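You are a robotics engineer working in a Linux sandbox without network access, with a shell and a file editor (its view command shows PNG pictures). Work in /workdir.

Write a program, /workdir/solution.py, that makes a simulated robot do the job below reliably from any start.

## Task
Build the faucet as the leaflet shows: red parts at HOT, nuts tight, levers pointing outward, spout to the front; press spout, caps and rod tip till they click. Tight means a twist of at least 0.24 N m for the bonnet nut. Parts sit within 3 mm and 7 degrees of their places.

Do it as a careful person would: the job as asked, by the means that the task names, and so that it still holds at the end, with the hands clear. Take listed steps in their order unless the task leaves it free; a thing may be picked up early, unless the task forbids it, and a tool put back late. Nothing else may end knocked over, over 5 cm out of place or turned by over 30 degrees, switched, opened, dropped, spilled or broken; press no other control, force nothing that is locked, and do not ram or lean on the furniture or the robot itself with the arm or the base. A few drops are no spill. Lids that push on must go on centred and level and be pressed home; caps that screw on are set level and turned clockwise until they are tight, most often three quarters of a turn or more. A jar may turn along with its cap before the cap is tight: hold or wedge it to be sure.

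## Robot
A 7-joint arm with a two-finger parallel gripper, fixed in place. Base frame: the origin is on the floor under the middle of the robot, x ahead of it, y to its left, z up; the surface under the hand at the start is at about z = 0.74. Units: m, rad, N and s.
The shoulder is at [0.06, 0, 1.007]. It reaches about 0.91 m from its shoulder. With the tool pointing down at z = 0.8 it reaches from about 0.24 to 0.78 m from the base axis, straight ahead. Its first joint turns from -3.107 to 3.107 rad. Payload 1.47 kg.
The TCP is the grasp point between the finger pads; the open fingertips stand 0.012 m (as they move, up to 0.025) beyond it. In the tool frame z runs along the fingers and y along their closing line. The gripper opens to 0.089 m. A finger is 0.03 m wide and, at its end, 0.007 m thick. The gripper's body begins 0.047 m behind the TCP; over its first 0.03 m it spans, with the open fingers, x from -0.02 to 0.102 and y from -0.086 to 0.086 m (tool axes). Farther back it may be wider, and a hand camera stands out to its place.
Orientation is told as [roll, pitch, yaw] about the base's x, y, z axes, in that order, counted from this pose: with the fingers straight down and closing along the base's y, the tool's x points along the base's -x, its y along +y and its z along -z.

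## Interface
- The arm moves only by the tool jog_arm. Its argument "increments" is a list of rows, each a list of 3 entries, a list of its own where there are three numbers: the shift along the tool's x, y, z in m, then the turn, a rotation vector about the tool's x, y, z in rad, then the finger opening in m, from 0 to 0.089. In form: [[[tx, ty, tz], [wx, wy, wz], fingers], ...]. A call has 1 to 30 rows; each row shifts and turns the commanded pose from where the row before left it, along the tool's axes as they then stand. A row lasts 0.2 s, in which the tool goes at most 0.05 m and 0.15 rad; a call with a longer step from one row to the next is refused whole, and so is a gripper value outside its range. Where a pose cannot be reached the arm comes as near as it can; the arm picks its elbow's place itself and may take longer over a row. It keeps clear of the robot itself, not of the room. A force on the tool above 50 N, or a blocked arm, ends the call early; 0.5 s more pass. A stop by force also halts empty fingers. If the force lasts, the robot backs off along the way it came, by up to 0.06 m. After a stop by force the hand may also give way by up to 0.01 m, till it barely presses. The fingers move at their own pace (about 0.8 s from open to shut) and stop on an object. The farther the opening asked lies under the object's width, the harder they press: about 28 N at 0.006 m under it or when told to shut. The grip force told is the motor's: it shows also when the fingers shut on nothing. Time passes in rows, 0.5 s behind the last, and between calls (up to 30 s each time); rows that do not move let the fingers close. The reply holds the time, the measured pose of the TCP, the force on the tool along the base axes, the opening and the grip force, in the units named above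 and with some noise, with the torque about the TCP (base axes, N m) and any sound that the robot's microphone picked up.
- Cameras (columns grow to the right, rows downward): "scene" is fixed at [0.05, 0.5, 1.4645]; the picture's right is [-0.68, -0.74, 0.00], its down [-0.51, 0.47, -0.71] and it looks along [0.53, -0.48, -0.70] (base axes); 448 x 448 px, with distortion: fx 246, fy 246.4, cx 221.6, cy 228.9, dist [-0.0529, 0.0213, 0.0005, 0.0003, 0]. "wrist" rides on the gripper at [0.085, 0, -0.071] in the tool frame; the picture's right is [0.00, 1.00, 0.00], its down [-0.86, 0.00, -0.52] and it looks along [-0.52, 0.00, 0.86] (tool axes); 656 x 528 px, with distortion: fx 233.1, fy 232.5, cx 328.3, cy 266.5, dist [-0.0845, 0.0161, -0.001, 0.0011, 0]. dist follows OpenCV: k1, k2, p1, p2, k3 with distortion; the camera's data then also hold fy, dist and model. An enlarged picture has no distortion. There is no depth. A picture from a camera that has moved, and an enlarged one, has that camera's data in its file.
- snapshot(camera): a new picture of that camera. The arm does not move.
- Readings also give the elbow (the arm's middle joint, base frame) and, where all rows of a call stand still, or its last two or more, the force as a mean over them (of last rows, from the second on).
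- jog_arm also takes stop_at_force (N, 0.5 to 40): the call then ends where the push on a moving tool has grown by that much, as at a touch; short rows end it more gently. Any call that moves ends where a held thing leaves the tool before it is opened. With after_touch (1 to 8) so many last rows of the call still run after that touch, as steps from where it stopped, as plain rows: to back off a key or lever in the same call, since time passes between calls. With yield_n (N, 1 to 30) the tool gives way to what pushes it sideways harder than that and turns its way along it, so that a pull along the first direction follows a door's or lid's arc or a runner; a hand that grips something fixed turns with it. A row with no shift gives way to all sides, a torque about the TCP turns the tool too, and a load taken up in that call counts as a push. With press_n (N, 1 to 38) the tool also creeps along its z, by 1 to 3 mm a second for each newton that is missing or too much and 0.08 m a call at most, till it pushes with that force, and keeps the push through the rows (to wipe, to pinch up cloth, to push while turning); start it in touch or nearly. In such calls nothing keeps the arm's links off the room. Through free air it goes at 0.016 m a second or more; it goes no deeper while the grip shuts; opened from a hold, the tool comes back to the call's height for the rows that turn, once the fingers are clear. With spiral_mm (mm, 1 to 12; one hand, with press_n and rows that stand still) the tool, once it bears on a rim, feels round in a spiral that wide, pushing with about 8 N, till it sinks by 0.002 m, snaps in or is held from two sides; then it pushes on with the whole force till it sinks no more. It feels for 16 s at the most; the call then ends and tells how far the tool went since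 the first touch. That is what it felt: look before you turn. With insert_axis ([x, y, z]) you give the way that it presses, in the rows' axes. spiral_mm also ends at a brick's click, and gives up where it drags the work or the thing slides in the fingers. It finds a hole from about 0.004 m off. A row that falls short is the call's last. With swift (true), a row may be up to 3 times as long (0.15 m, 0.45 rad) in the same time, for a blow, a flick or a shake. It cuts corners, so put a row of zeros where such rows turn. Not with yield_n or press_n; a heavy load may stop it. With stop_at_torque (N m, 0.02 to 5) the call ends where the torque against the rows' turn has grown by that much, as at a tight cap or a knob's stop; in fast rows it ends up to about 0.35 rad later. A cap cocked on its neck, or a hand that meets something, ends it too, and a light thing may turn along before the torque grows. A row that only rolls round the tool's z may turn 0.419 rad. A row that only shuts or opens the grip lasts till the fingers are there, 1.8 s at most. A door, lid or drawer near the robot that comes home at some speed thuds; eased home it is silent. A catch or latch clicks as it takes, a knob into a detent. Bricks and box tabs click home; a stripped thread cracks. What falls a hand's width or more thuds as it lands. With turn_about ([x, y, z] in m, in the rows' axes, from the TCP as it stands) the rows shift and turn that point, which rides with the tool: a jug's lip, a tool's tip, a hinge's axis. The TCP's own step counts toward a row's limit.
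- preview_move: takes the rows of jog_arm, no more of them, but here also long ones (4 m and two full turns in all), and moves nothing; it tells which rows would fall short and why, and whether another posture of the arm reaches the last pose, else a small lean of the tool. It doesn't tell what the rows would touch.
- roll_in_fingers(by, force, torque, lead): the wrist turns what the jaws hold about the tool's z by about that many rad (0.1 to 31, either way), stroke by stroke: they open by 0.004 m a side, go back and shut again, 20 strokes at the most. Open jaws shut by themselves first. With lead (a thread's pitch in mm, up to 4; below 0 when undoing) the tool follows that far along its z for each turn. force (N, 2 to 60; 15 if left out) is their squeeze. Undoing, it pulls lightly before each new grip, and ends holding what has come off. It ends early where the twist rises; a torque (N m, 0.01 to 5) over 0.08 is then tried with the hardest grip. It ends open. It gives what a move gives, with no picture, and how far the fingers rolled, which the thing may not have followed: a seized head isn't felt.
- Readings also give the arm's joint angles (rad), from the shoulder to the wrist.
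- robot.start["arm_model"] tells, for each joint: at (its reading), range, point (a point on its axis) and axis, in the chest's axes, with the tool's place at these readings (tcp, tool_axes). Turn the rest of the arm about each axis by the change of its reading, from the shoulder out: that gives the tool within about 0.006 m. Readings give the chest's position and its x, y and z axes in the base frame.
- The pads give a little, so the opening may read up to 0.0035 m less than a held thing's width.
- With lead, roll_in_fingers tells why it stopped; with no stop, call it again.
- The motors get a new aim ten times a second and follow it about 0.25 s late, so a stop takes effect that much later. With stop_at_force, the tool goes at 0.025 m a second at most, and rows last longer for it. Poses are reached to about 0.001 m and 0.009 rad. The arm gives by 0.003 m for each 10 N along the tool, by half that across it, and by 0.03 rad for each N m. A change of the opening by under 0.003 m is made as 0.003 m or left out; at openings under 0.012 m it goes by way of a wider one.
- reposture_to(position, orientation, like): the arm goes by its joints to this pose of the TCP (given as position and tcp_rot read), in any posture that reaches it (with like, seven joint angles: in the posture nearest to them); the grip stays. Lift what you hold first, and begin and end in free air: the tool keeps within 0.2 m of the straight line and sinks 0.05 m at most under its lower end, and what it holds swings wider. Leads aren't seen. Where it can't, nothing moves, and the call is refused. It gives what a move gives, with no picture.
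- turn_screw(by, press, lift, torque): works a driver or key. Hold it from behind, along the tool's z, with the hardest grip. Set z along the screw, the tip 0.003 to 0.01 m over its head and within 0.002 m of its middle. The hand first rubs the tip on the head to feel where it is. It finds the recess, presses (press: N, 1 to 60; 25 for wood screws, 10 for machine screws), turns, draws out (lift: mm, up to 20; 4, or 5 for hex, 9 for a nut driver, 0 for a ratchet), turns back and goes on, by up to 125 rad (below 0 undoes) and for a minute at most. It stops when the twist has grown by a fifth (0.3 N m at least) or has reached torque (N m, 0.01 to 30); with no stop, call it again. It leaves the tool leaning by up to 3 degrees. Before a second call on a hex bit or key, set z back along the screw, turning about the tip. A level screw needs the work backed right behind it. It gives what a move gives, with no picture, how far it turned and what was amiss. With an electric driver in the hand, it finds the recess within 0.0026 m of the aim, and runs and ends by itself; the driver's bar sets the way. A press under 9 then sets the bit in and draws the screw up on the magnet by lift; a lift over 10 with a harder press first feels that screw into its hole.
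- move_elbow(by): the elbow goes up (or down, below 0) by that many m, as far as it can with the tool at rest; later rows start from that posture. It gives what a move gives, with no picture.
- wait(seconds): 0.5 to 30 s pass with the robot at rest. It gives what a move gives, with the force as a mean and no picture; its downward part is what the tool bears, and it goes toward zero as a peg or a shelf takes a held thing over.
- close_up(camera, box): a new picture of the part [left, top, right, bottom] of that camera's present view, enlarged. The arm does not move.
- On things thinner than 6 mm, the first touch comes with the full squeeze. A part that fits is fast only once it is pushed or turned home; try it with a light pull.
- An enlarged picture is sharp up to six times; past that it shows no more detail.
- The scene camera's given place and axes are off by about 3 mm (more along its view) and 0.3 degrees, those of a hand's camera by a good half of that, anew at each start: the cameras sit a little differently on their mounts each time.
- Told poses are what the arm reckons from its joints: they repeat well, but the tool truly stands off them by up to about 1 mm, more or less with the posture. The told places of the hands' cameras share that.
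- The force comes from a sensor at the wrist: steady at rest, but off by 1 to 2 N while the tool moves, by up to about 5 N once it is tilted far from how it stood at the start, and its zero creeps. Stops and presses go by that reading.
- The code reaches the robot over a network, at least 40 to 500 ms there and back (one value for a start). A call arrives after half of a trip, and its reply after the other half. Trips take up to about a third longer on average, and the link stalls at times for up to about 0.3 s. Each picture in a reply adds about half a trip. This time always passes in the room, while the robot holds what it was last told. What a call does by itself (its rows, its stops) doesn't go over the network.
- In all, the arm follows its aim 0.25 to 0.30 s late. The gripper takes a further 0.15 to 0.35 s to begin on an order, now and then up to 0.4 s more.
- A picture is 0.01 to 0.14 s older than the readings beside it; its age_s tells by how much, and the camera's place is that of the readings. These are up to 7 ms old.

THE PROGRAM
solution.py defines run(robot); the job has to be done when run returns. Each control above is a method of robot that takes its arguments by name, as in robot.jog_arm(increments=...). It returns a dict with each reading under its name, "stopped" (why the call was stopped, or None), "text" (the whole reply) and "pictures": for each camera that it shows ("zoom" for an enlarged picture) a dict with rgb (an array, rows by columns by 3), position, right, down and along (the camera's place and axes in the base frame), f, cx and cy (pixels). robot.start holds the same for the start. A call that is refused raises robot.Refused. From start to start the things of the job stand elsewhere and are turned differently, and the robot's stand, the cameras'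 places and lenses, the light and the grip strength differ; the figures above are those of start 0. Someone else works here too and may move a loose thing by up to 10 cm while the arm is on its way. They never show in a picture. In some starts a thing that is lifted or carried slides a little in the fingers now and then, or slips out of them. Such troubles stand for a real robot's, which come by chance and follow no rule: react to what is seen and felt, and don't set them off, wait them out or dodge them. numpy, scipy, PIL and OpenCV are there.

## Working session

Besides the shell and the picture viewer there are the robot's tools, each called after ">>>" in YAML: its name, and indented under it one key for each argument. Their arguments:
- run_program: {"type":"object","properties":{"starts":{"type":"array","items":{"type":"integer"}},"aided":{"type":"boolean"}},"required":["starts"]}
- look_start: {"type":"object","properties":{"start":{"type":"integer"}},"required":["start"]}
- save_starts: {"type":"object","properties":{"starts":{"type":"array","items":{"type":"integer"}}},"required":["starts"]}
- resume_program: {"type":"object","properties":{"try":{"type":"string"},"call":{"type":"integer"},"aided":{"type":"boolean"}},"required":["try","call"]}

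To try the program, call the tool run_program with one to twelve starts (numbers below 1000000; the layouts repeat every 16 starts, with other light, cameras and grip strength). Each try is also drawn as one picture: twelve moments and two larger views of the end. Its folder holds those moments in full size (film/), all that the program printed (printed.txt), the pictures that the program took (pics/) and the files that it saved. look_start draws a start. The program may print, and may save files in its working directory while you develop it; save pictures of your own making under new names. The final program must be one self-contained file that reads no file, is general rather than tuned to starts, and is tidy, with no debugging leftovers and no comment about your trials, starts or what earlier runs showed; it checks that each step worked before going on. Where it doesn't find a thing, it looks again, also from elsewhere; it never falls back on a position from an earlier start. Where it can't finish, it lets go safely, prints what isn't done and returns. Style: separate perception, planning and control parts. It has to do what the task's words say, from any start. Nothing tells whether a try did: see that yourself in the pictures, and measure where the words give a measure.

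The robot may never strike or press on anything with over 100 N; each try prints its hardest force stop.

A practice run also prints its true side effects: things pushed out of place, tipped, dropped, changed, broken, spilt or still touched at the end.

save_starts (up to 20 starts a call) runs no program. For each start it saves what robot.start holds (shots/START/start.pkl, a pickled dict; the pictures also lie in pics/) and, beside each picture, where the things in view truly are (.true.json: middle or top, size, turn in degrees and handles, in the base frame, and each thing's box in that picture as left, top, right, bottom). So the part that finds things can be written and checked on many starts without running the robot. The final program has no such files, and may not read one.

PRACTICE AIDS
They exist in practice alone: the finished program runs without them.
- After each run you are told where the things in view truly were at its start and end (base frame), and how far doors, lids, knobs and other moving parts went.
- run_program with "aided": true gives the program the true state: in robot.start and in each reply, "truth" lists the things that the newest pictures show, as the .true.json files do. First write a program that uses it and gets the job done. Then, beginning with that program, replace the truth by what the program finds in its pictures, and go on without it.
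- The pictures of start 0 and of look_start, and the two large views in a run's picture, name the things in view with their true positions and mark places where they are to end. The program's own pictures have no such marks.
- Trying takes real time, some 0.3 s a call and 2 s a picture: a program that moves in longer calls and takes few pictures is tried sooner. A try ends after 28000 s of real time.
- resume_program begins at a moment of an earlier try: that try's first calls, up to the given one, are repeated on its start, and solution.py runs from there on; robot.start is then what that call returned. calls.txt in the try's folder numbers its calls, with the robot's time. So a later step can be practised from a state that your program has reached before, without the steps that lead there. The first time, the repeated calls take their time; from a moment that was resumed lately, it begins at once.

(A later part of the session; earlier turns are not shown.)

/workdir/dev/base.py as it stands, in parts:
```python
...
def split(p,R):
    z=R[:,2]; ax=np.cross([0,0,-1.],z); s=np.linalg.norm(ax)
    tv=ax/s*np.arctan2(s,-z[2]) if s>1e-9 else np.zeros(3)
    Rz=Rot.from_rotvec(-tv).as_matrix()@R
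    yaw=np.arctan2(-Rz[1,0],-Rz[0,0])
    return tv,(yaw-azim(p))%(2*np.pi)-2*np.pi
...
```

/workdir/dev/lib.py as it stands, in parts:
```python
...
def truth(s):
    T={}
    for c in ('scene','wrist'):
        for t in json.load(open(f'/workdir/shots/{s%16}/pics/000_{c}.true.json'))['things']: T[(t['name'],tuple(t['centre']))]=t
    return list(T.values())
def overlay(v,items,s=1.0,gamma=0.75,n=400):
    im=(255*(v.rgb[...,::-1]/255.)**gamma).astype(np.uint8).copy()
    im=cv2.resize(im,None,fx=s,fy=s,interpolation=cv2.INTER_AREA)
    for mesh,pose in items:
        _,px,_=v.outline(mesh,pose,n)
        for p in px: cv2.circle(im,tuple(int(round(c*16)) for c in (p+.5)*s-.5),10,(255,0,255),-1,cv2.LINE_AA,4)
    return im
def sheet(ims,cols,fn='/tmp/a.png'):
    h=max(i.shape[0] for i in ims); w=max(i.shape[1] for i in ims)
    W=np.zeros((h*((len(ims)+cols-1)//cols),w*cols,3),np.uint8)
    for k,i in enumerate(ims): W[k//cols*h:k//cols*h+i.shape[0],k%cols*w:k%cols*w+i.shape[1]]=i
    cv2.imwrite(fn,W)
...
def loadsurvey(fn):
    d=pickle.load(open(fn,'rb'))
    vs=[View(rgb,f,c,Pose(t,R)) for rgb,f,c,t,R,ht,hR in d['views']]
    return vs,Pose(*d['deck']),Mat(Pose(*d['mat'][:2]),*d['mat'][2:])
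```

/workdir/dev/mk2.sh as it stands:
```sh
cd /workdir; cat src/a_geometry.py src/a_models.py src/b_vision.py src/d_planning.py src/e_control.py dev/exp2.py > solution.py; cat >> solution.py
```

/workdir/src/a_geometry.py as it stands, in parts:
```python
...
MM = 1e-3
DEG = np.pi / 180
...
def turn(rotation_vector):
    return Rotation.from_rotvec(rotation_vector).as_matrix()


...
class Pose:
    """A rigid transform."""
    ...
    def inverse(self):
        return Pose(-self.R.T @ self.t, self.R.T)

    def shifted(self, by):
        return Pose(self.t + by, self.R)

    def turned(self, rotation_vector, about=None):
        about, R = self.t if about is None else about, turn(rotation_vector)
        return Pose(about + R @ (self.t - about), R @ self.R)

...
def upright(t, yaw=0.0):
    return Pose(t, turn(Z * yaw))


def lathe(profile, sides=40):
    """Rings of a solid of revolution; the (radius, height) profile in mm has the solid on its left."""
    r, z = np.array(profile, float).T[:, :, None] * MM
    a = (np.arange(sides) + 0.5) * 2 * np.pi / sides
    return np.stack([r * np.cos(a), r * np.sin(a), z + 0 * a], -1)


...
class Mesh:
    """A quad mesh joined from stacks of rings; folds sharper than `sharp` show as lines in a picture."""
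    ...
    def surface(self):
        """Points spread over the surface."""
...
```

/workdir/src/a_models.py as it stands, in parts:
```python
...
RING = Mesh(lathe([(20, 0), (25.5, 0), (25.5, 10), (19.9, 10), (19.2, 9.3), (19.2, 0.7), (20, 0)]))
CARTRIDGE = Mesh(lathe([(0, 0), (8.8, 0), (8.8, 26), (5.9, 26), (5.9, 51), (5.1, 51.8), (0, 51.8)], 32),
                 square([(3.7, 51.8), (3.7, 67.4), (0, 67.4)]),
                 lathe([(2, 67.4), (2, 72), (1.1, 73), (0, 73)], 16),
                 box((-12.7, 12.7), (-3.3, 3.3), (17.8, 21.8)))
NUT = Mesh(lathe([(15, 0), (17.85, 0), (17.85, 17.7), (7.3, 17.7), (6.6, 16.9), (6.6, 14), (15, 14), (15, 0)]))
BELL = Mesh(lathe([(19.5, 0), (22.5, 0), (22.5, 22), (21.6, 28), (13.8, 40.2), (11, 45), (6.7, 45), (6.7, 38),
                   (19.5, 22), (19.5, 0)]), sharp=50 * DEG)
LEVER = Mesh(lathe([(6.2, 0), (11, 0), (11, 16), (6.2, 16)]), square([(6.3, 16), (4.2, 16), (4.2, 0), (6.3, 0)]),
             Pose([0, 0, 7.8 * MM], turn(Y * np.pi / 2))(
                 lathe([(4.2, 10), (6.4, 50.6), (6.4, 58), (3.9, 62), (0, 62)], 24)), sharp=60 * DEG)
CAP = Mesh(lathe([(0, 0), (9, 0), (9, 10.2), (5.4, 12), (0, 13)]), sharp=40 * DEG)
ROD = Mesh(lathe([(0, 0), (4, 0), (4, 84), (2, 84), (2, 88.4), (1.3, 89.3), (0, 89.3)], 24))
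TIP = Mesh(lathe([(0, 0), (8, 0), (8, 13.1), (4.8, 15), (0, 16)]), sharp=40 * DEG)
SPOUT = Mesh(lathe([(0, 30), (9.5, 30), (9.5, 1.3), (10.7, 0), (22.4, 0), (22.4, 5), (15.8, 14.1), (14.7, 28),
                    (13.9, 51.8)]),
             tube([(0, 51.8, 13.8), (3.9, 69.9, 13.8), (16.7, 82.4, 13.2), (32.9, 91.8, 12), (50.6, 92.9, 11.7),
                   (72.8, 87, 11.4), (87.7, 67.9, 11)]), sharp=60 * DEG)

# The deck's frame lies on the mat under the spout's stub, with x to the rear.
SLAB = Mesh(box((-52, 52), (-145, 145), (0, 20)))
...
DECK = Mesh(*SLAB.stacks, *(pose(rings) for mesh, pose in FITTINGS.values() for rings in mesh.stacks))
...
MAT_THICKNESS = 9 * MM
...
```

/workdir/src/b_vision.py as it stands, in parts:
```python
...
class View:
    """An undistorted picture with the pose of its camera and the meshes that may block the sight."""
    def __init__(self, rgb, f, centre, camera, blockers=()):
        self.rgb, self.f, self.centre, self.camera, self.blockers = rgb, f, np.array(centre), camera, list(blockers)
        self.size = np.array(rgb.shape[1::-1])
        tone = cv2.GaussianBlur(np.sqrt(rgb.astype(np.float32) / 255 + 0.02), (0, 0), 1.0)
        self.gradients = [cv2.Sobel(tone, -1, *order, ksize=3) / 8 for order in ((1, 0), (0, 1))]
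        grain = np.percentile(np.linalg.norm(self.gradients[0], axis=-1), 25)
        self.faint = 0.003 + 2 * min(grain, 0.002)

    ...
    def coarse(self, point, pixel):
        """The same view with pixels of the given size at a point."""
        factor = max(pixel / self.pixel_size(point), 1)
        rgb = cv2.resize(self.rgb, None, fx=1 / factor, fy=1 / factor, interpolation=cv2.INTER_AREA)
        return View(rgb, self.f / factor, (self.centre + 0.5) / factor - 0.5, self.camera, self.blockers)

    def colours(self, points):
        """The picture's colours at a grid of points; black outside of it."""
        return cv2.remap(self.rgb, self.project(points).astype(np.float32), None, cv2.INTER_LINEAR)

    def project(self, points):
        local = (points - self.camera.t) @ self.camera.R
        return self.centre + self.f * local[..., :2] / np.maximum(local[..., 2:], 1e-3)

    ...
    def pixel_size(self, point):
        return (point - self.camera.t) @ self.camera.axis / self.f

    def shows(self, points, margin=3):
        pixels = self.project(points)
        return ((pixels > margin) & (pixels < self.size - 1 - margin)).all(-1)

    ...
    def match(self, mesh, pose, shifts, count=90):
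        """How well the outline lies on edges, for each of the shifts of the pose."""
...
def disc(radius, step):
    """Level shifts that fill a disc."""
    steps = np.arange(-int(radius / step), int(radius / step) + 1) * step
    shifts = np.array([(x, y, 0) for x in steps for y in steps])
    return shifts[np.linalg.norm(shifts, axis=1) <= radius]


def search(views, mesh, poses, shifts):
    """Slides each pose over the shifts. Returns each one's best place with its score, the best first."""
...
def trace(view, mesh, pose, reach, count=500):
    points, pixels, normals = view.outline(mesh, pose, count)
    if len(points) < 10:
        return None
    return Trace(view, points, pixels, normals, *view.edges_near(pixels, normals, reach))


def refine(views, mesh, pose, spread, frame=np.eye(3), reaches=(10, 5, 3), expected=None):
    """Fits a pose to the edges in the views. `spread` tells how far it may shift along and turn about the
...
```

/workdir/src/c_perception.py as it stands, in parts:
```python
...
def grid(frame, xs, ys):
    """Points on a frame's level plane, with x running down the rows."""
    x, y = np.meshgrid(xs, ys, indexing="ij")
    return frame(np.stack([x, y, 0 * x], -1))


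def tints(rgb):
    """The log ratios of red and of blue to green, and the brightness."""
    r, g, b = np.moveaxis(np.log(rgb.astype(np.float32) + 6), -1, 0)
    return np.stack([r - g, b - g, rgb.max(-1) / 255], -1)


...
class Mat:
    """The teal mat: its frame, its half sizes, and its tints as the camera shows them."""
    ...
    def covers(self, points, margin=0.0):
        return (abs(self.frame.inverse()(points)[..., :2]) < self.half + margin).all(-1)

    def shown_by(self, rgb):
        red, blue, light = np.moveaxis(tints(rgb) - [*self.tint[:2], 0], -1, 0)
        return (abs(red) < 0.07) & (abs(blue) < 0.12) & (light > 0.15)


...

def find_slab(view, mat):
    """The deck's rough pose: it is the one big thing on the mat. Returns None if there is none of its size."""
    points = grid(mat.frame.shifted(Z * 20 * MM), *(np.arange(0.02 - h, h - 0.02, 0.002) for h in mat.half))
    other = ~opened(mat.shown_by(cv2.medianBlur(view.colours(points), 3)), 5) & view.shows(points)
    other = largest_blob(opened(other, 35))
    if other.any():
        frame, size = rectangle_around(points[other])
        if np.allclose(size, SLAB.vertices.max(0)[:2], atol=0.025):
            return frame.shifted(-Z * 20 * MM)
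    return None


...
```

```bash
cd /workdir && python3 - <<'EOF'
import re
p='src/a_models.py'; s=open(p).read()
old=s[s.index("# The deck's frame lies"):]
s=s.replace("# The deck's frame lies", '''PEG = Mesh(lathe([(0, 0), (8.5, 0), (8.5, 20), (0, 20)]))
WIDE_CUP = Mesh(lathe([(9.3, 0), (15, 0), (15, 10), (9.3, 10), (9.3, 0)]))
TALL_CUP = Mesh(lathe([(4.5, 0), (11, 0), (11, 23), (4.5, 23), (4.5, 0)]))


def circle(radius, height):
    return lathe([(radius, height)], 10)[0]


def line(start, end):
    return np.linspace(start, end, 8) * MM


@dataclass(eq=False)
class Kind:
    """A kind of part: how it looks, and where the fingers may hold it."""
    name: str
    mesh: Mesh
    colour: str
    marks: np.ndarray  # points that show this colour
    width: float = 0.0  # between the fingers
    band: tuple = (0, 0)  # the heights between which the fingers hold it
    sides: int = 0  # from how many sides it looks alike; 0 for a round part
    holder: Mesh = None  # what it stands in at first


def cartridge(colour):
    return Kind(f"{colour} cartridge", CARTRIDGE, colour, line((0, 0, 16), (0, 0, 44)), 7.4 * MM, (53 * MM, 67 * MM), 2,
                WIDE_CUP)


KINDS = {kind.name: kind for kind in (
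    Kind("ring", RING, "black", circle(22.3, 9), 51 * MM, (0, 10 * MM)),
    cartridge("red"), cartridge("blue"),
    Kind("nut", NUT, "brass", circle(12, 17), 35.7 * MM, (1 * MM, 17.7 * MM)),
    Kind("lever", LEVER, "brass", line((15, 0, 9), (57, 0, 9)), 23.6 * MM, (0.5 * MM, 16 * MM), 1),
    Kind("red cap", CAP, "red", circle(4, 8), 18 * MM, (0, 10.2 * MM)),
    Kind("blue cap", CAP, "blue", circle(4, 8), 18 * MM, (0, 10.2 * MM)),
    Kind("tip", TIP, "brass", circle(4, 10), 16 * MM, (0, 13.1 * MM)),
    Kind("spout", SPOUT, "chrome", np.vstack([line((0, 0, 5), (0, 0, 60)), SPOUT.stacks[1].mean(1)]), 28.8 * MM,
         (30 * MM, 52 * MM), 1),
    Kind("bell", BELL, "chrome", circle(9, 45), 45 * MM, (3 * MM, 22 * MM)),
    Kind("rod", ROD, "chrome", line((0, 0, 5), (0, 0, 88)), 8 * MM, (58 * MM, 84 * MM), holder=TALL_CUP),
    Kind("peg", PEG, "wood", circle(4, 18)))}

# The deck's frame lies''')
open(p,'w').write(s)
EOF
cat > src/c_search.py <<'EOF'


@dataclass(eq=False)
class Part:
    kind: Kind
    pose: Pose
    score: float = 0.0
    seated: bool = False

    @property
    def centre(self):
        return self.pose(self.kind.mesh.centre)


def colour_masks(view, mat, things):
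    """Where the picture shows each of the parts' colours, leaving out the known things."""
    red, blue, light = np.moveaxis(tints(cv2.medianBlur(view.rgb, 3)) - [*mat.tint[:2], 0], -1, 0)
    edges = np.linalg.norm(view.gradients, axis=0).max(-1)
    busy = cv2.GaussianBlur(edges / (edges + 4 * view.faint), (0, 0), 4)
    masks = {"red": (red > 0.5) & (blue > -0.3), "blue": (blue > 0.3) & (red < 0.05),
             "brass": (blue < -0.45) | (light > 0.97), "black": (light < 0.75 * mat.tint[2]) & (red + blue > 0.08),
             "wood": (red > 0.26) & (red < 0.55) & (blue > -0.45), "chrome": busy > np.median(busy) + 0.08}
    free = np.ones(light.shape, np.uint8)
    for mesh, pose in things:
        for quad in np.clip(view.project(pose(mesh.quads)), -1e4, 1e4).astype(np.int32):
            cv2.fillConvexPoly(free, quad, 0)
    free = cv2.erode(free, np.ones((7, 7)))
    return {colour: np.pad((mask * free)[1:-1, 1:-1], 1) for colour, mask in masks.items()}


def attitudes(kind, toppled):
    """Ways in which a part may rest on a level surface."""
    def headings(sides):
        return [upright([0, 0, 0], yaw) for yaw in np.arange(0, 2 * np.pi / sides - 1e-6, 15 * DEG)]

    poses = headings(kind.sides) if kind.sides else [Pose()]
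    if kind.mesh is SPOUT:
        poses += [heading @ Pose(R=turn(X * side * 96 * DEG)) for heading in headings(1) for side in (1, -1)]
    return [pose.shifted(-pose(kind.mesh.centre) * [1, 1, 0] - Z * pose(kind.mesh.vertices)[:, 2].min())
            for pose in poses]


def marked(view, mask, points):
    """How many of the points show in the picture, and how many of those lie in the mask."""
    pixels = np.clip(np.round(view.project(points)).astype(int), 0, view.size - 1)
    return np.array([view.shows(points).sum(-1), mask[pixels[..., 1], pixels[..., 0]].sum(-1)])


def proposals(views, masks, kind, mat, toppled, count):
    """Rough poses at which the pictures show the part's colour."""
    spots = grid(mat.frame, *(np.arange(-h - 0.08, h + 0.08, 5 * MM) for h in mat.half)).reshape(-1, 3)
    spots[:, 2] = mat.height_at(spots)
    poses, seen = attitudes(kind, toppled), [view.shows(spots, -30) for view in views]
    tally = np.zeros((2, len(poses), len(spots)))
    for k, pose in enumerate(poses):
        for view, mask, inside in zip(views, masks, seen):
            tally[:, k, inside] += marked(view, mask[kind.colour], spots[inside, None] + pose(kind.marks))
    shares = tally[1] / (np.maximum(tally[0], len(kind.marks)) + 1)
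    found = []
    while len(found) < count and shares.max() > 0.3:
        k, spot = np.unravel_index(shares.argmax(), shares.shape)
        found.append(poses[k].shifted(spots[spot]))
        alike = [np.trace(pose.R.T @ poses[k].R) > 2.7 for pose in poses]
        shares[np.ix_(alike, np.linalg.norm(spots - spots[spot], axis=1) < 0.013)] = 0
    return found


def leanings(mesh, pose, mat):
    """The pose as it would rest, and the ways in which it could lean over the mat's edge there."""
    outward, beyond = mat.nearest_edge(pose(mesh.centre))
    tilts = np.array([0, 12, 24, 38] if abs(beyond) < min(mesh.radius, 0.03) + 8 * MM else [0]) * DEG
    return [mat.rest(mesh, pose.turned(np.cross(Z, outward) * tilt, pose(mesh.centre))) for tilt in tilts]


def find_parts(views, masks, kind, mat, count, toppled=False):
    """Candidates for parts of a kind, each scored by its outline and its colour."""
    found = []
    for rough in proposals(views, masks, kind, mat, toppled, count):
        centre = rough(kind.mesh.centre)
        k = np.argmin([abs(view.project(centre) / view.size - 0.5).max() for view in views])
        view, mesh = views[k], kind.mesh
        if kind.holder and rough.tilt < 0.1:
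            mesh = Mesh(*mesh.stacks, *kind.holder.stacks)
        turns = np.array([-5, 0, 5] if kind.sides else [0]) * DEG
        poses = [pose for angle in turns for pose in leanings(mesh, rough.turned(Z * angle, centre), mat)]
        pose = search([view.coarse(centre, 0.9 * MM)], mesh, poses, disc(0.012, 1.1 * MM))[0][1]
        pose, score = refine([view], mesh, mat.rest(mesh, pose), [0.003, 0.003, 0.0005, 0.03, 0.03, 0.1], reaches=(4, 3))
        shown, coloured = marked(view, masks[k][kind.colour], pose(kind.marks))
        found.append(Part(kind, pose, score * (0.5 + 0.5 * coloured / len(kind.marks))))
    return found
EOF
python3 - <<'EOF'
p='/workdir/src/c_perception.py'; s=open(p).read()
s=s.replace('''    def shown_by(self, rgb):''','''    def height_at(self, points):
        return self.frame.t[2] - MAT_THICKNESS * ~self.covers(points)

    def rest(self, mesh, pose):
        """The pose raised or lowered until the part just touches the mat or the table."""
        points = pose(mesh.surface)
        return pose.shifted(Z * (self.height_at(points) - points[:, 2]).max())

    def nearest_edge(self, point):
        """The outward direction at the mat's nearest edge, and how far beyond that edge a point lies."""
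        local = self.frame.inverse()(point)[:2]
        k = np.argmax(abs(local) - self.half)
        return self.frame.R[:, k] * np.sign(local[k]), abs(local[k]) - self.half[k]

    def shown_by(self, rgb):''')
s=s.replace('''def find_slab(view, mat):''','''def trim_mat(views, mat, deck):
    """The mat with its edges measured in close pictures; they run along those of the deck."""
    steps = np.arange(-0.35, 0.25, MM), np.arange(-0.55, 0.55, MM)
    area = np.any([mat.shown_by(view.colours(grid(deck, *steps))) for view in views], 0)
    shares = area.mean(1), area.mean(0)
    ends = np.array([step[share > share.max() / 3][[0, -1]] for step, share in zip(steps, shares)])
    return Mat(deck @ Pose([*ends.mean(1), 0]), np.diff(ends)[:, 0] / 2 + MM, mat.tint)


def find_slab(view, mat):''')
open(p,'w').write(s)
p='/workdir/src/b_vision.py'; s=open(p).read()
s=s.replace('''        factor = max(pixel / self.pixel_size(point), 1)
        rgb = cv2.resize(self.rgb, None, fx=1 / factor, fy=1 / factor, interpolation=cv2.INTER_AREA)
        return View(rgb, self.f / factor, (self.centre + 0.5) / factor - 0.5, self.camera, self.blockers)
''','''        factor = max(round(2 * pixel / self.pixel_size(point)) / 2, 1)
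        if factor not in self.copies:
            rgb = cv2.resize(self.rgb, None, fx=1 / factor, fy=1 / factor, interpolation=cv2.INTER_AREA)
            centre = (self.centre + 0.5) / factor - 0.5
            self.copies[factor] = View(rgb, self.f / factor, centre, self.camera, self.blockers)
        return self.copies[factor]
''').replace('''        self.size = np.array(rgb.shape[1::-1])
''','''        self.size, self.copies = np.array(rgb.shape[1::-1]), {}
''')
open(p,'w').write(s)
EOF
cat > /tmp/t4.py <<'EOF'
exec(open('/workdir/dev/lib.py').read())
NAME={'ring':'black base ring','nut':'bonnet nut','lever':'faucet lever','red cap':'red index cap','blue cap':'blue index cap','tip':'brass rod tip','spout':'faucet spout','bell':'chrome bell cover','rod':'drain lift rod'}
N={'ring':3,'nut':2,'lever':2,'bell':2}
for s in map(int,sys.argv[1:]):
    fn=glob.glob(f'/workdir/runs/01[67]_start{s}/survey.pkl')[0]
    vs,deck,mat=loadsurvey(fn); mat=trim_mat(vs,mat,deck); T=truth(s)
    things=[(DECK,deck)]; print('start',s,mat.half)
    t0=time.time(); masks=[colour_masks(v,mat,things) for v in vs]
    for kind in KINDS.values():
        if kind.name in('spout','bell','rod'): masks=[colour_masks(v,mat,things) for v in vs]
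        t0=time.time(); n=N.get(kind.name,1)
        f=sorted(find_parts(vs,masks,kind,mat,n+(20 if kind.colour=='chrome' else 8)),key=lambda p:-p.score)
        tt=[t for t in T if t['name']==NAME.get(kind.name,kind.name)]
        keep=[]
        for p in f:
            if all(np.linalg.norm((p.centre-q.centre)[:2])>0.015 for q in keep): keep.append(p)
        out=[]
        for p in keep[:n+2]:
            d=min([np.linalg.norm(p.centre-t['centre']) for t in tt],default=0)
            near=min(T,key=lambda t:np.linalg.norm((p.centre-t['centre'])[:2]))
            out.append(f'{p.score:.2f}/{d*1e3:.0f}' + (f'({near["name"].split()[-1]})' if d>0.01 and np.linalg.norm((p.centre-near['centre'])[:2])<0.04 else ''))
        things+=[(kind.mesh,p.pose) for p in keep[:n]]
        print('  ',kind.name.ljust(15),f'{time.time()-t0:.1f}s',len(f),out[:n],out[n:])
EOF
python3 /tmp/t4.py 5 7
```

```text
start 5 [0.165  0.3895]
   ring            0.9s 11 ['0.87/1', '0.87/1', '0.86/1'] ['0.26/362', '0.25/311']
   red cartridge   1.3s 9 ['0.45/1'] ['0.33/48(cap)', '0.12/409']
   blue cartridge  1.1s 9 ['0.64/2'] ['0.26/239(cap)']
   nut             0.2s 10 ['0.88/2', '0.87/1'] ['0.20/196(lever)', '0.18/205(lever)']
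   lever           0.9s 10 ['0.74/2', '0.70/1'] ['0.44/265', '0.34/22(lever)']
   red cap         0.1s 3 ['0.93/1'] ['0.48/49(cartridge)']
   blue cap        0.1s 5 ['0.91/2'] ['0.54/247(cartridge)', '0.10/255(cartridge)']
   tip             0.1s 9 ['0.89/1'] ['0.44/299(lever)', '0.43/303(nut)']
   spout           5.2s 21 ['0.59/4'] ['0.35/44(spout)', '0.31/206']
   bell            0.5s 22 ['0.67/1', '0.35/141(rod)'] ['0.33/382', '0.31/285']
   rod             0.9s 21 ['0.35/245'] ['0.31/143(cover)', '0.29/227']
   peg             0.2s 9 ['0.43/0'] ['0.30/0', '0.29/0']
start 7 [0.1645 0.39  ]
   ring            0.7s 11 ['0.90/1', '0.89/1', '0.86/1'] ['0.27/133', '0.26/134']
   red cartridge   1.0s 9 ['0.74/1'] ['0.17/149(cap)', '0.14/170']
   blue cartridge  0.9s 9 ['0.73/1'] ['0.28/269(cap)']
   nut             0.1s 10 ['0.88/1', '0.21/196(lever)'] ['0.15/171(lever)', '0.14/202(lever)']
   lever           1.0s 10 ['0.73/1', '0.65/1'] ['0.41/19(lever)', '0.16/186(nut)']
   red cap         0.1s 6 ['0.94/2'] ['0.62/153(cartridge)', '0.10/159(cartridge)']
   blue cap        0.1s 5 ['0.84/1'] ['0.48/271(cartridge)']
   tip             0.1s 9 ['0.88/2'] ['0.55/337(nut)', '0.53/284(lever)']
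   spout           5.8s 21 ['0.36/4'] ['0.32/535', '0.28/106(cover)']
   bell            0.3s 22 ['0.73/1', '0.36/369'] ['0.32/74(nut)', '0.30/376']
   rod             0.7s 21 ['0.82/1'] ['0.36/247', '0.31/604(nut)']
   peg             0.4s 9 ['0.40/0'] ['0.40/0', '0.36/0']
```

```bash
cd /workdir && cat > /tmp/t5.py <<'EOF'
exec(open('/workdir/dev/lib.py').read())
s=int(sys.argv[1])
fn=glob.glob(f'/workdir/runs/01[67]_start{s}/survey.pkl')[0]
vs,deck,mat=loadsurvey(fn); ims=[]
for v in vs:
    m=colour_masks(v,mat,[(DECK,deck)]); im=v.rgb[...,::-1].copy()
    for c,col in (('chrome',(255,0,255)),('brass',(0,255,0)),('wood',(255,255,0))):
        cs,_=cv2.findContours(m[c].astype(np.uint8),cv2.RETR_LIST,cv2.CHAIN_APPROX_NONE); cv2.drawContours(im,cs,-1,col,1)
    ims.append(im)
sheet(ims,3)
EOF
python3 /tmp/t5.py 7
```

```text
(no output)
```

View /tmp/a.png

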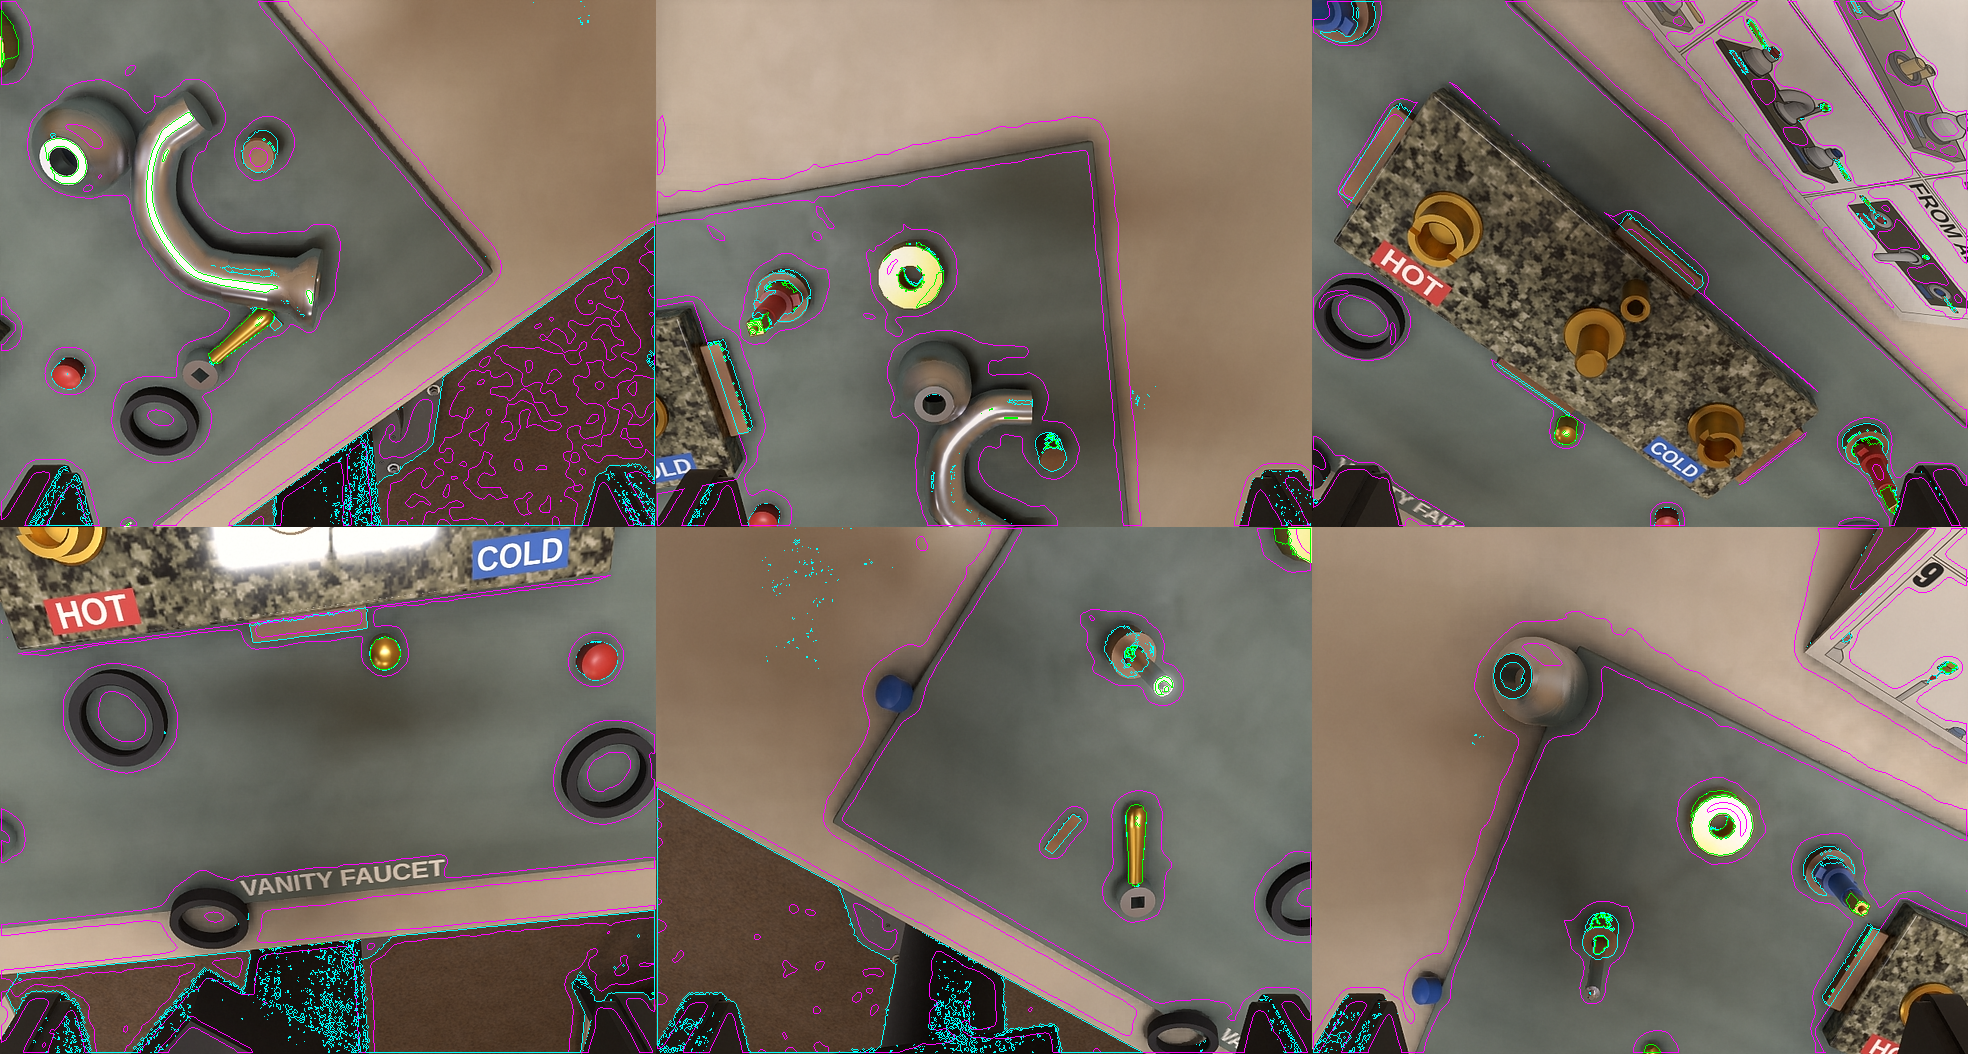

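```bash
cd /workdir && python3 - <<'EOF'
p='/workdir/src/c_search.py'; s=open(p).read()
s=s.replace('''    edges = np.linalg.norm(view.gradients, axis=0).max(-1)
    busy = cv2.GaussianBlur(edges / (edges + 4 * view.faint), (0, 0), 4)
''','''    around = tints(cv2.medianBlur(view.rgb, 101)) - [*mat.tint[:2], 0]
    odd = (np.hypot(red - around[..., 0], blue - around[..., 1]) > 0.05) | (light > 1.25 * around[..., 2]) | (light < 0.55 * around[..., 2])
''').replace('''"chrome": busy > np.median(busy) + 0.08}''','''"chrome": odd}''')
s=s.replace('''    return {colour: np.pad((mask * free)[1:-1, 1:-1], 1) for colour, mask in masks.items()}''',
'''    return {colour: np.pad(cv2.GaussianBlur(np.float32(mask * free), (0, 0), 3)[1:-1, 1:-1], 1)
            for colour, mask in masks.items()}''')
s=s.replace("while len(found) < count and shares.max() > 0.3:","while len(found) < count and shares.max() > 0.25:")
s=s.replace('''pose.turned(np.cross(Z, outward) * tilt, pose(mesh.centre))) for tilt in tilts]''','''pose.turned(np.cross(Z, outward) * tilt, pivot)) for tilt in tilts]''').replace("def leanings(mesh, pose, mat):","def leanings(mesh, pose, pivot, mat):")
a=s.index("def find_parts")
s=s[:a]+'''def find_parts(views, masks, kind, mat, count, toppled=False):
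    """Candidates for parts of a kind, each scored by its outline and its colour."""
    held = Mesh(*kind.mesh.stacks, *kind.holder.stacks) if kind.holder else kind.mesh
    matches, found = [], []
    for rough in proposals(views, masks, kind, mat, toppled, 120 if kind.colour == "chrome" and not kind.sides else 25):
        centre, mesh = rough(kind.marks.mean(0)), held if rough.tilt < 0.1 else kind.mesh
        k = np.argmin([abs(view.project(centre) / view.size - 0.5).max() for view in views])
        turns = np.array([-5, 0, 5] if kind.sides else [0]) * DEG
        poses = [pose for angle in turns for pose in leanings(mesh, rough.turned(Z * angle, centre), centre, mat)]
        matches.append((*search([views[k].coarse(centre, 0.9 * MM)], mesh, poses, disc(0.011, 1.1 * MM))[0], mesh, k))
    for _, pose, mesh, k in sorted(matches, key=lambda match: -match[0])[:count]:
        pose, score = refine([views[k]], mesh, mat.rest(mesh, pose), [0.003, 0.003, 0.0005, 0.03, 0.03, 0.1],
                             reaches=(5, 3, 3))
        coloured = marked(views[k], masks[k][kind.colour], pose(kind.marks))[1] / len(kind.marks)
        found.append(Part(kind, pose, score * min(0.4 + coloured, 1)))
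    return found
'''
open(p,'w').write(s)
EOF
sed -i "s/n+(20 if kind.colour=='chrome' else 8)/4*n+6/" /tmp/t4.py; sed -i 's/m\[c\].astype(np.uint8)/(m[c]>0.5).astype(np.uint8)/' /tmp/t5.py
python3 /tmp/t4.py 5 7; python3 /tmp/t5.py 7
```

```text
start 5 [0.165  0.3895]
   ring            1.1s 18 ['0.87/1', '0.86/1', '0.85/1'] ['0.28/313', '0.27/365']
   red cartridge   1.0s 10 ['0.60/1'] ['0.29/51(cap)']
   blue cartridge  0.9s 10 ['0.78/2'] ['0.28/241(cap)']
   nut             0.4s 14 ['0.92/2', '0.91/1'] ['0.23/196(lever)', '0.16/205(lever)']
   lever           1.3s 14 ['0.72/1', '0.69/1'] ['0.47/265', '0.40/22(lever)']
   red cap         0.1s 3 ['0.93/1'] ['0.50/49(cartridge)']
   blue cap        0.1s 4 ['0.91/2'] ['0.56/247(cartridge)', '0.08/256(cartridge)']
   tip             0.5s 10 ['0.90/1'] ['0.50/303(nut)', '0.47/367(nut)']
   spout           5.5s 10 ['0.43/11(spout)'] ['0.34/210', '0.28/79']
   bell            1.2s 14 ['0.69/1', '0.67/1'] ['0.33/304', '0.30/398']
   rod             1.1s 10 ['0.74/0'] ['0.38/266', '0.37/654']
   peg             0.2s 10 ['0.89/0'] ['0.43/0', '0.39/0']
start 7 [0.1645 0.39  ]
   ring            1.1s 18 ['0.90/1', '0.89/1', '0.86/1'] ['0.30/211', '0.29/134']
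   red cartridge   0.9s 10 ['0.79/1'] ['0.21/154(cap)']
   blue cartridge  0.7s 10 ['0.79/1'] ['0.31/269(cap)']
   nut             0.2s 14 ['0.88/1', '0.39/0'] ['0.21/195(lever)', '0.13/199(lever)']
   lever           0.9s 14 ['0.74/1', '0.66/1'] ['0.42/30(lever)', '0.20/204(nut)']
   red cap         0.1s 6 ['0.94/2'] ['0.62/153(cartridge)', '0.07/159(cartridge)']
   blue cap        0.1s 5 ['0.85/1'] ['0.60/271(cartridge)']
   tip             0.2s 10 ['0.88/2'] ['0.63/337(nut)', '0.54/284(lever)']
   spout           5.3s 10 ['0.47/325'] ['0.46/7', '0.44/355']
   bell            0.8s 14 ['0.74/1', '0.67/3'] ['0.36/419(ring)', '0.32/49']
   rod             0.8s 10 ['0.82/1'] ['0.42/636', '0.33/655(spout)']
   peg             0.2s 10 ['0.85/0'] ['0.47/0', '0.40/0']
```

View /tmp/a.png

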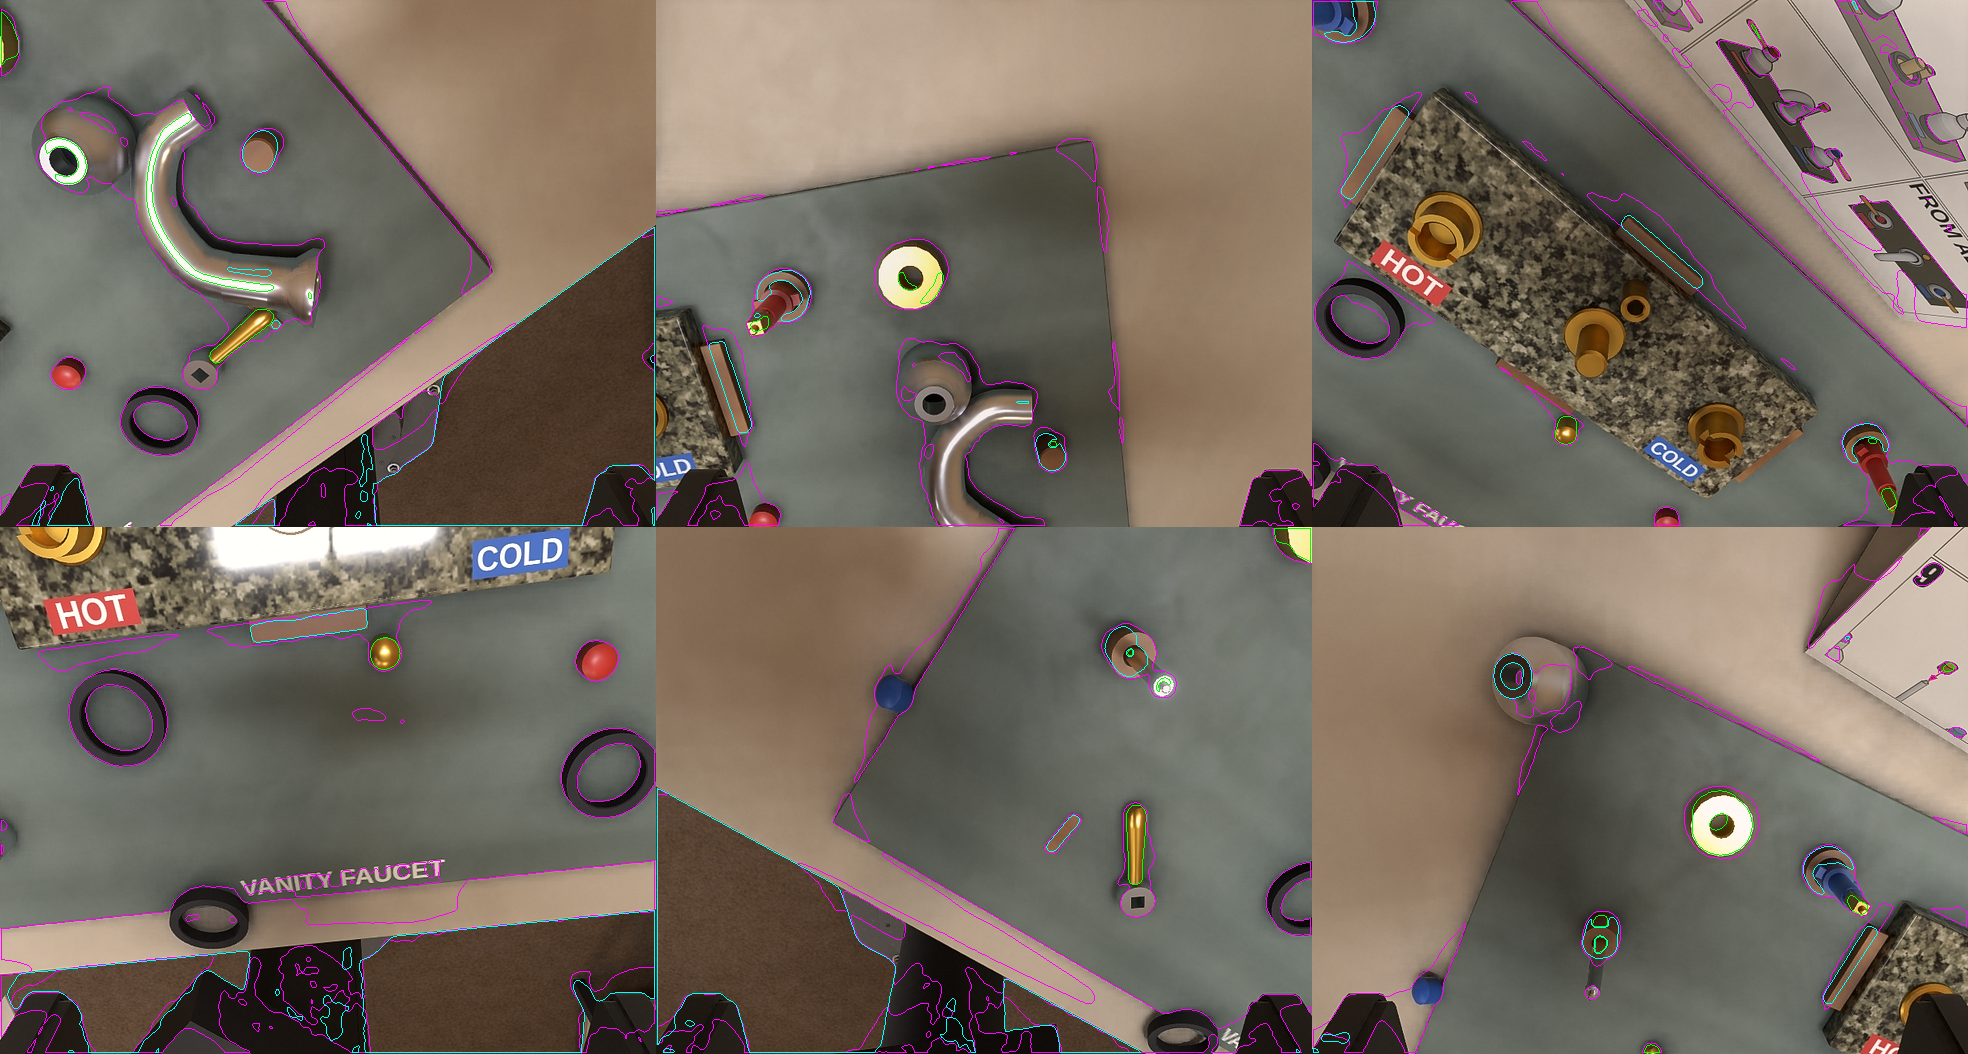

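```bash
cd /workdir && cat > /tmp/t6.py <<'EOF'
exec(open('/workdir/dev/lib.py').read())
ims=[]
for s in (5,6,7,9,12,0,1,3):
    fn=glob.glob(f'/workdir/runs/01[67]_start{s}/survey.pkl')[0]
    vs,deck,mat=loadsurvey(fn); mat=trim_mat(vs,mat,deck)
    t=[t for t in truth(s) if 'spout' in t['name']][0]; c=np.array(t['centre'])
    v=min(vs,key=lambda v:abs(v.project(c)/v.size-.5).max())
    poses=[p.shifted(c*[1,1,0]+Z*.749).turned(Z*a*DEG,c) for p in attitudes(KINDS['spout'],0) for a in (-5,0,5)]
    r=search([v.coarse(c,.9*MM)],SPOUT,poses,disc(.012,1.1*MM))
    p,sc=refine([v],SPOUT,r[0][1],[.003,.003,.002,.1,.1,.1],reaches=(8,5,3,3))
    print(s,[round(x[0],2) for x in r[:3]],round(sc,2),p.t.round(4),round(p.tilt/DEG,1),p.R[:,0].round(2),((p(SPOUT.centre)-c)*1e3).round(1), mat.rest(SPOUT,p).t[2]-p.t[2])
    im=overlay(v,[(SPOUT,p)],2.0,n=250); u=(v.project(c)*2).astype(int); im=cv2.copyMakeBorder(im,250,250,250,250,0)
    ims.append(im[u[1]:u[1]+480,u[0]:u[0]+480])
sheet(ims,4)
EOF
python3 /tmp/t6.py
```

```text
5 [np.float32(0.35), np.float32(0.32), np.float32(0.29)] 0.67 [0.6649 0.0521 0.7726] 93.7 [ 0.4   0.92 -0.06] [ 1.7 -2.5  2. ] -0.0003831156545224257
6 [np.float32(0.35), np.float32(0.34), np.float32(0.28)] 0.66 [0.5948 0.0194 0.7753] 100.2 [ 0.79  0.62 -0.04] [ 1.9 -5.5 -0.4] 0.004493166133702875
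7 [np.float32(0.34), np.float32(0.33), np.float32(0.31)] 0.5 [0.5964 0.028  0.7706] 99.4 [ 0.99 -0.11  0.07] [ 0.4 -3.9 -0.3] 0.0041953761917863375
9 [np.float32(0.24), np.float32(0.24), np.float32(0.21)] 0.54 [0.6286 0.0158 0.775 ] 91.5 [-0.8   0.59 -0.09] [ 3.1 -0.3  5.2] -0.003305243206492614
12 [np.float32(0.29), np.float32(0.28), np.float32(0.24)] 0.66 [0.6689 0.1455 0.772 ] 96.1 [-0.89  0.45 -0.02] [4.7 0.5 0.8] -7.246934079263578e-05
0 [np.float32(0.3), np.float32(0.29), np.float32(0.28)] 0.56 [ 0.4665 -0.3313  0.7473] 1.2 [-1.    0.03  0.02] [ 7.5  0.3 -2.8] 0.0026599229012533865
1 [np.float32(0.34), np.float32(0.27), np.float32(0.26)] 0.7 [0.5952 0.1313 0.7478] 0.9 [-0.7  -0.71  0.02] [ 3.   4.4 -2.3] 0.002223709175763533
3 [np.float32(0.31), np.float32(0.26), np.float32(0.26)] 0.66 [0.7047 0.0977 0.7482] 2.1 [-0.7  -0.72 -0.04] [ 4.4  3.9 -3.9] 0.0016279093491764485
```

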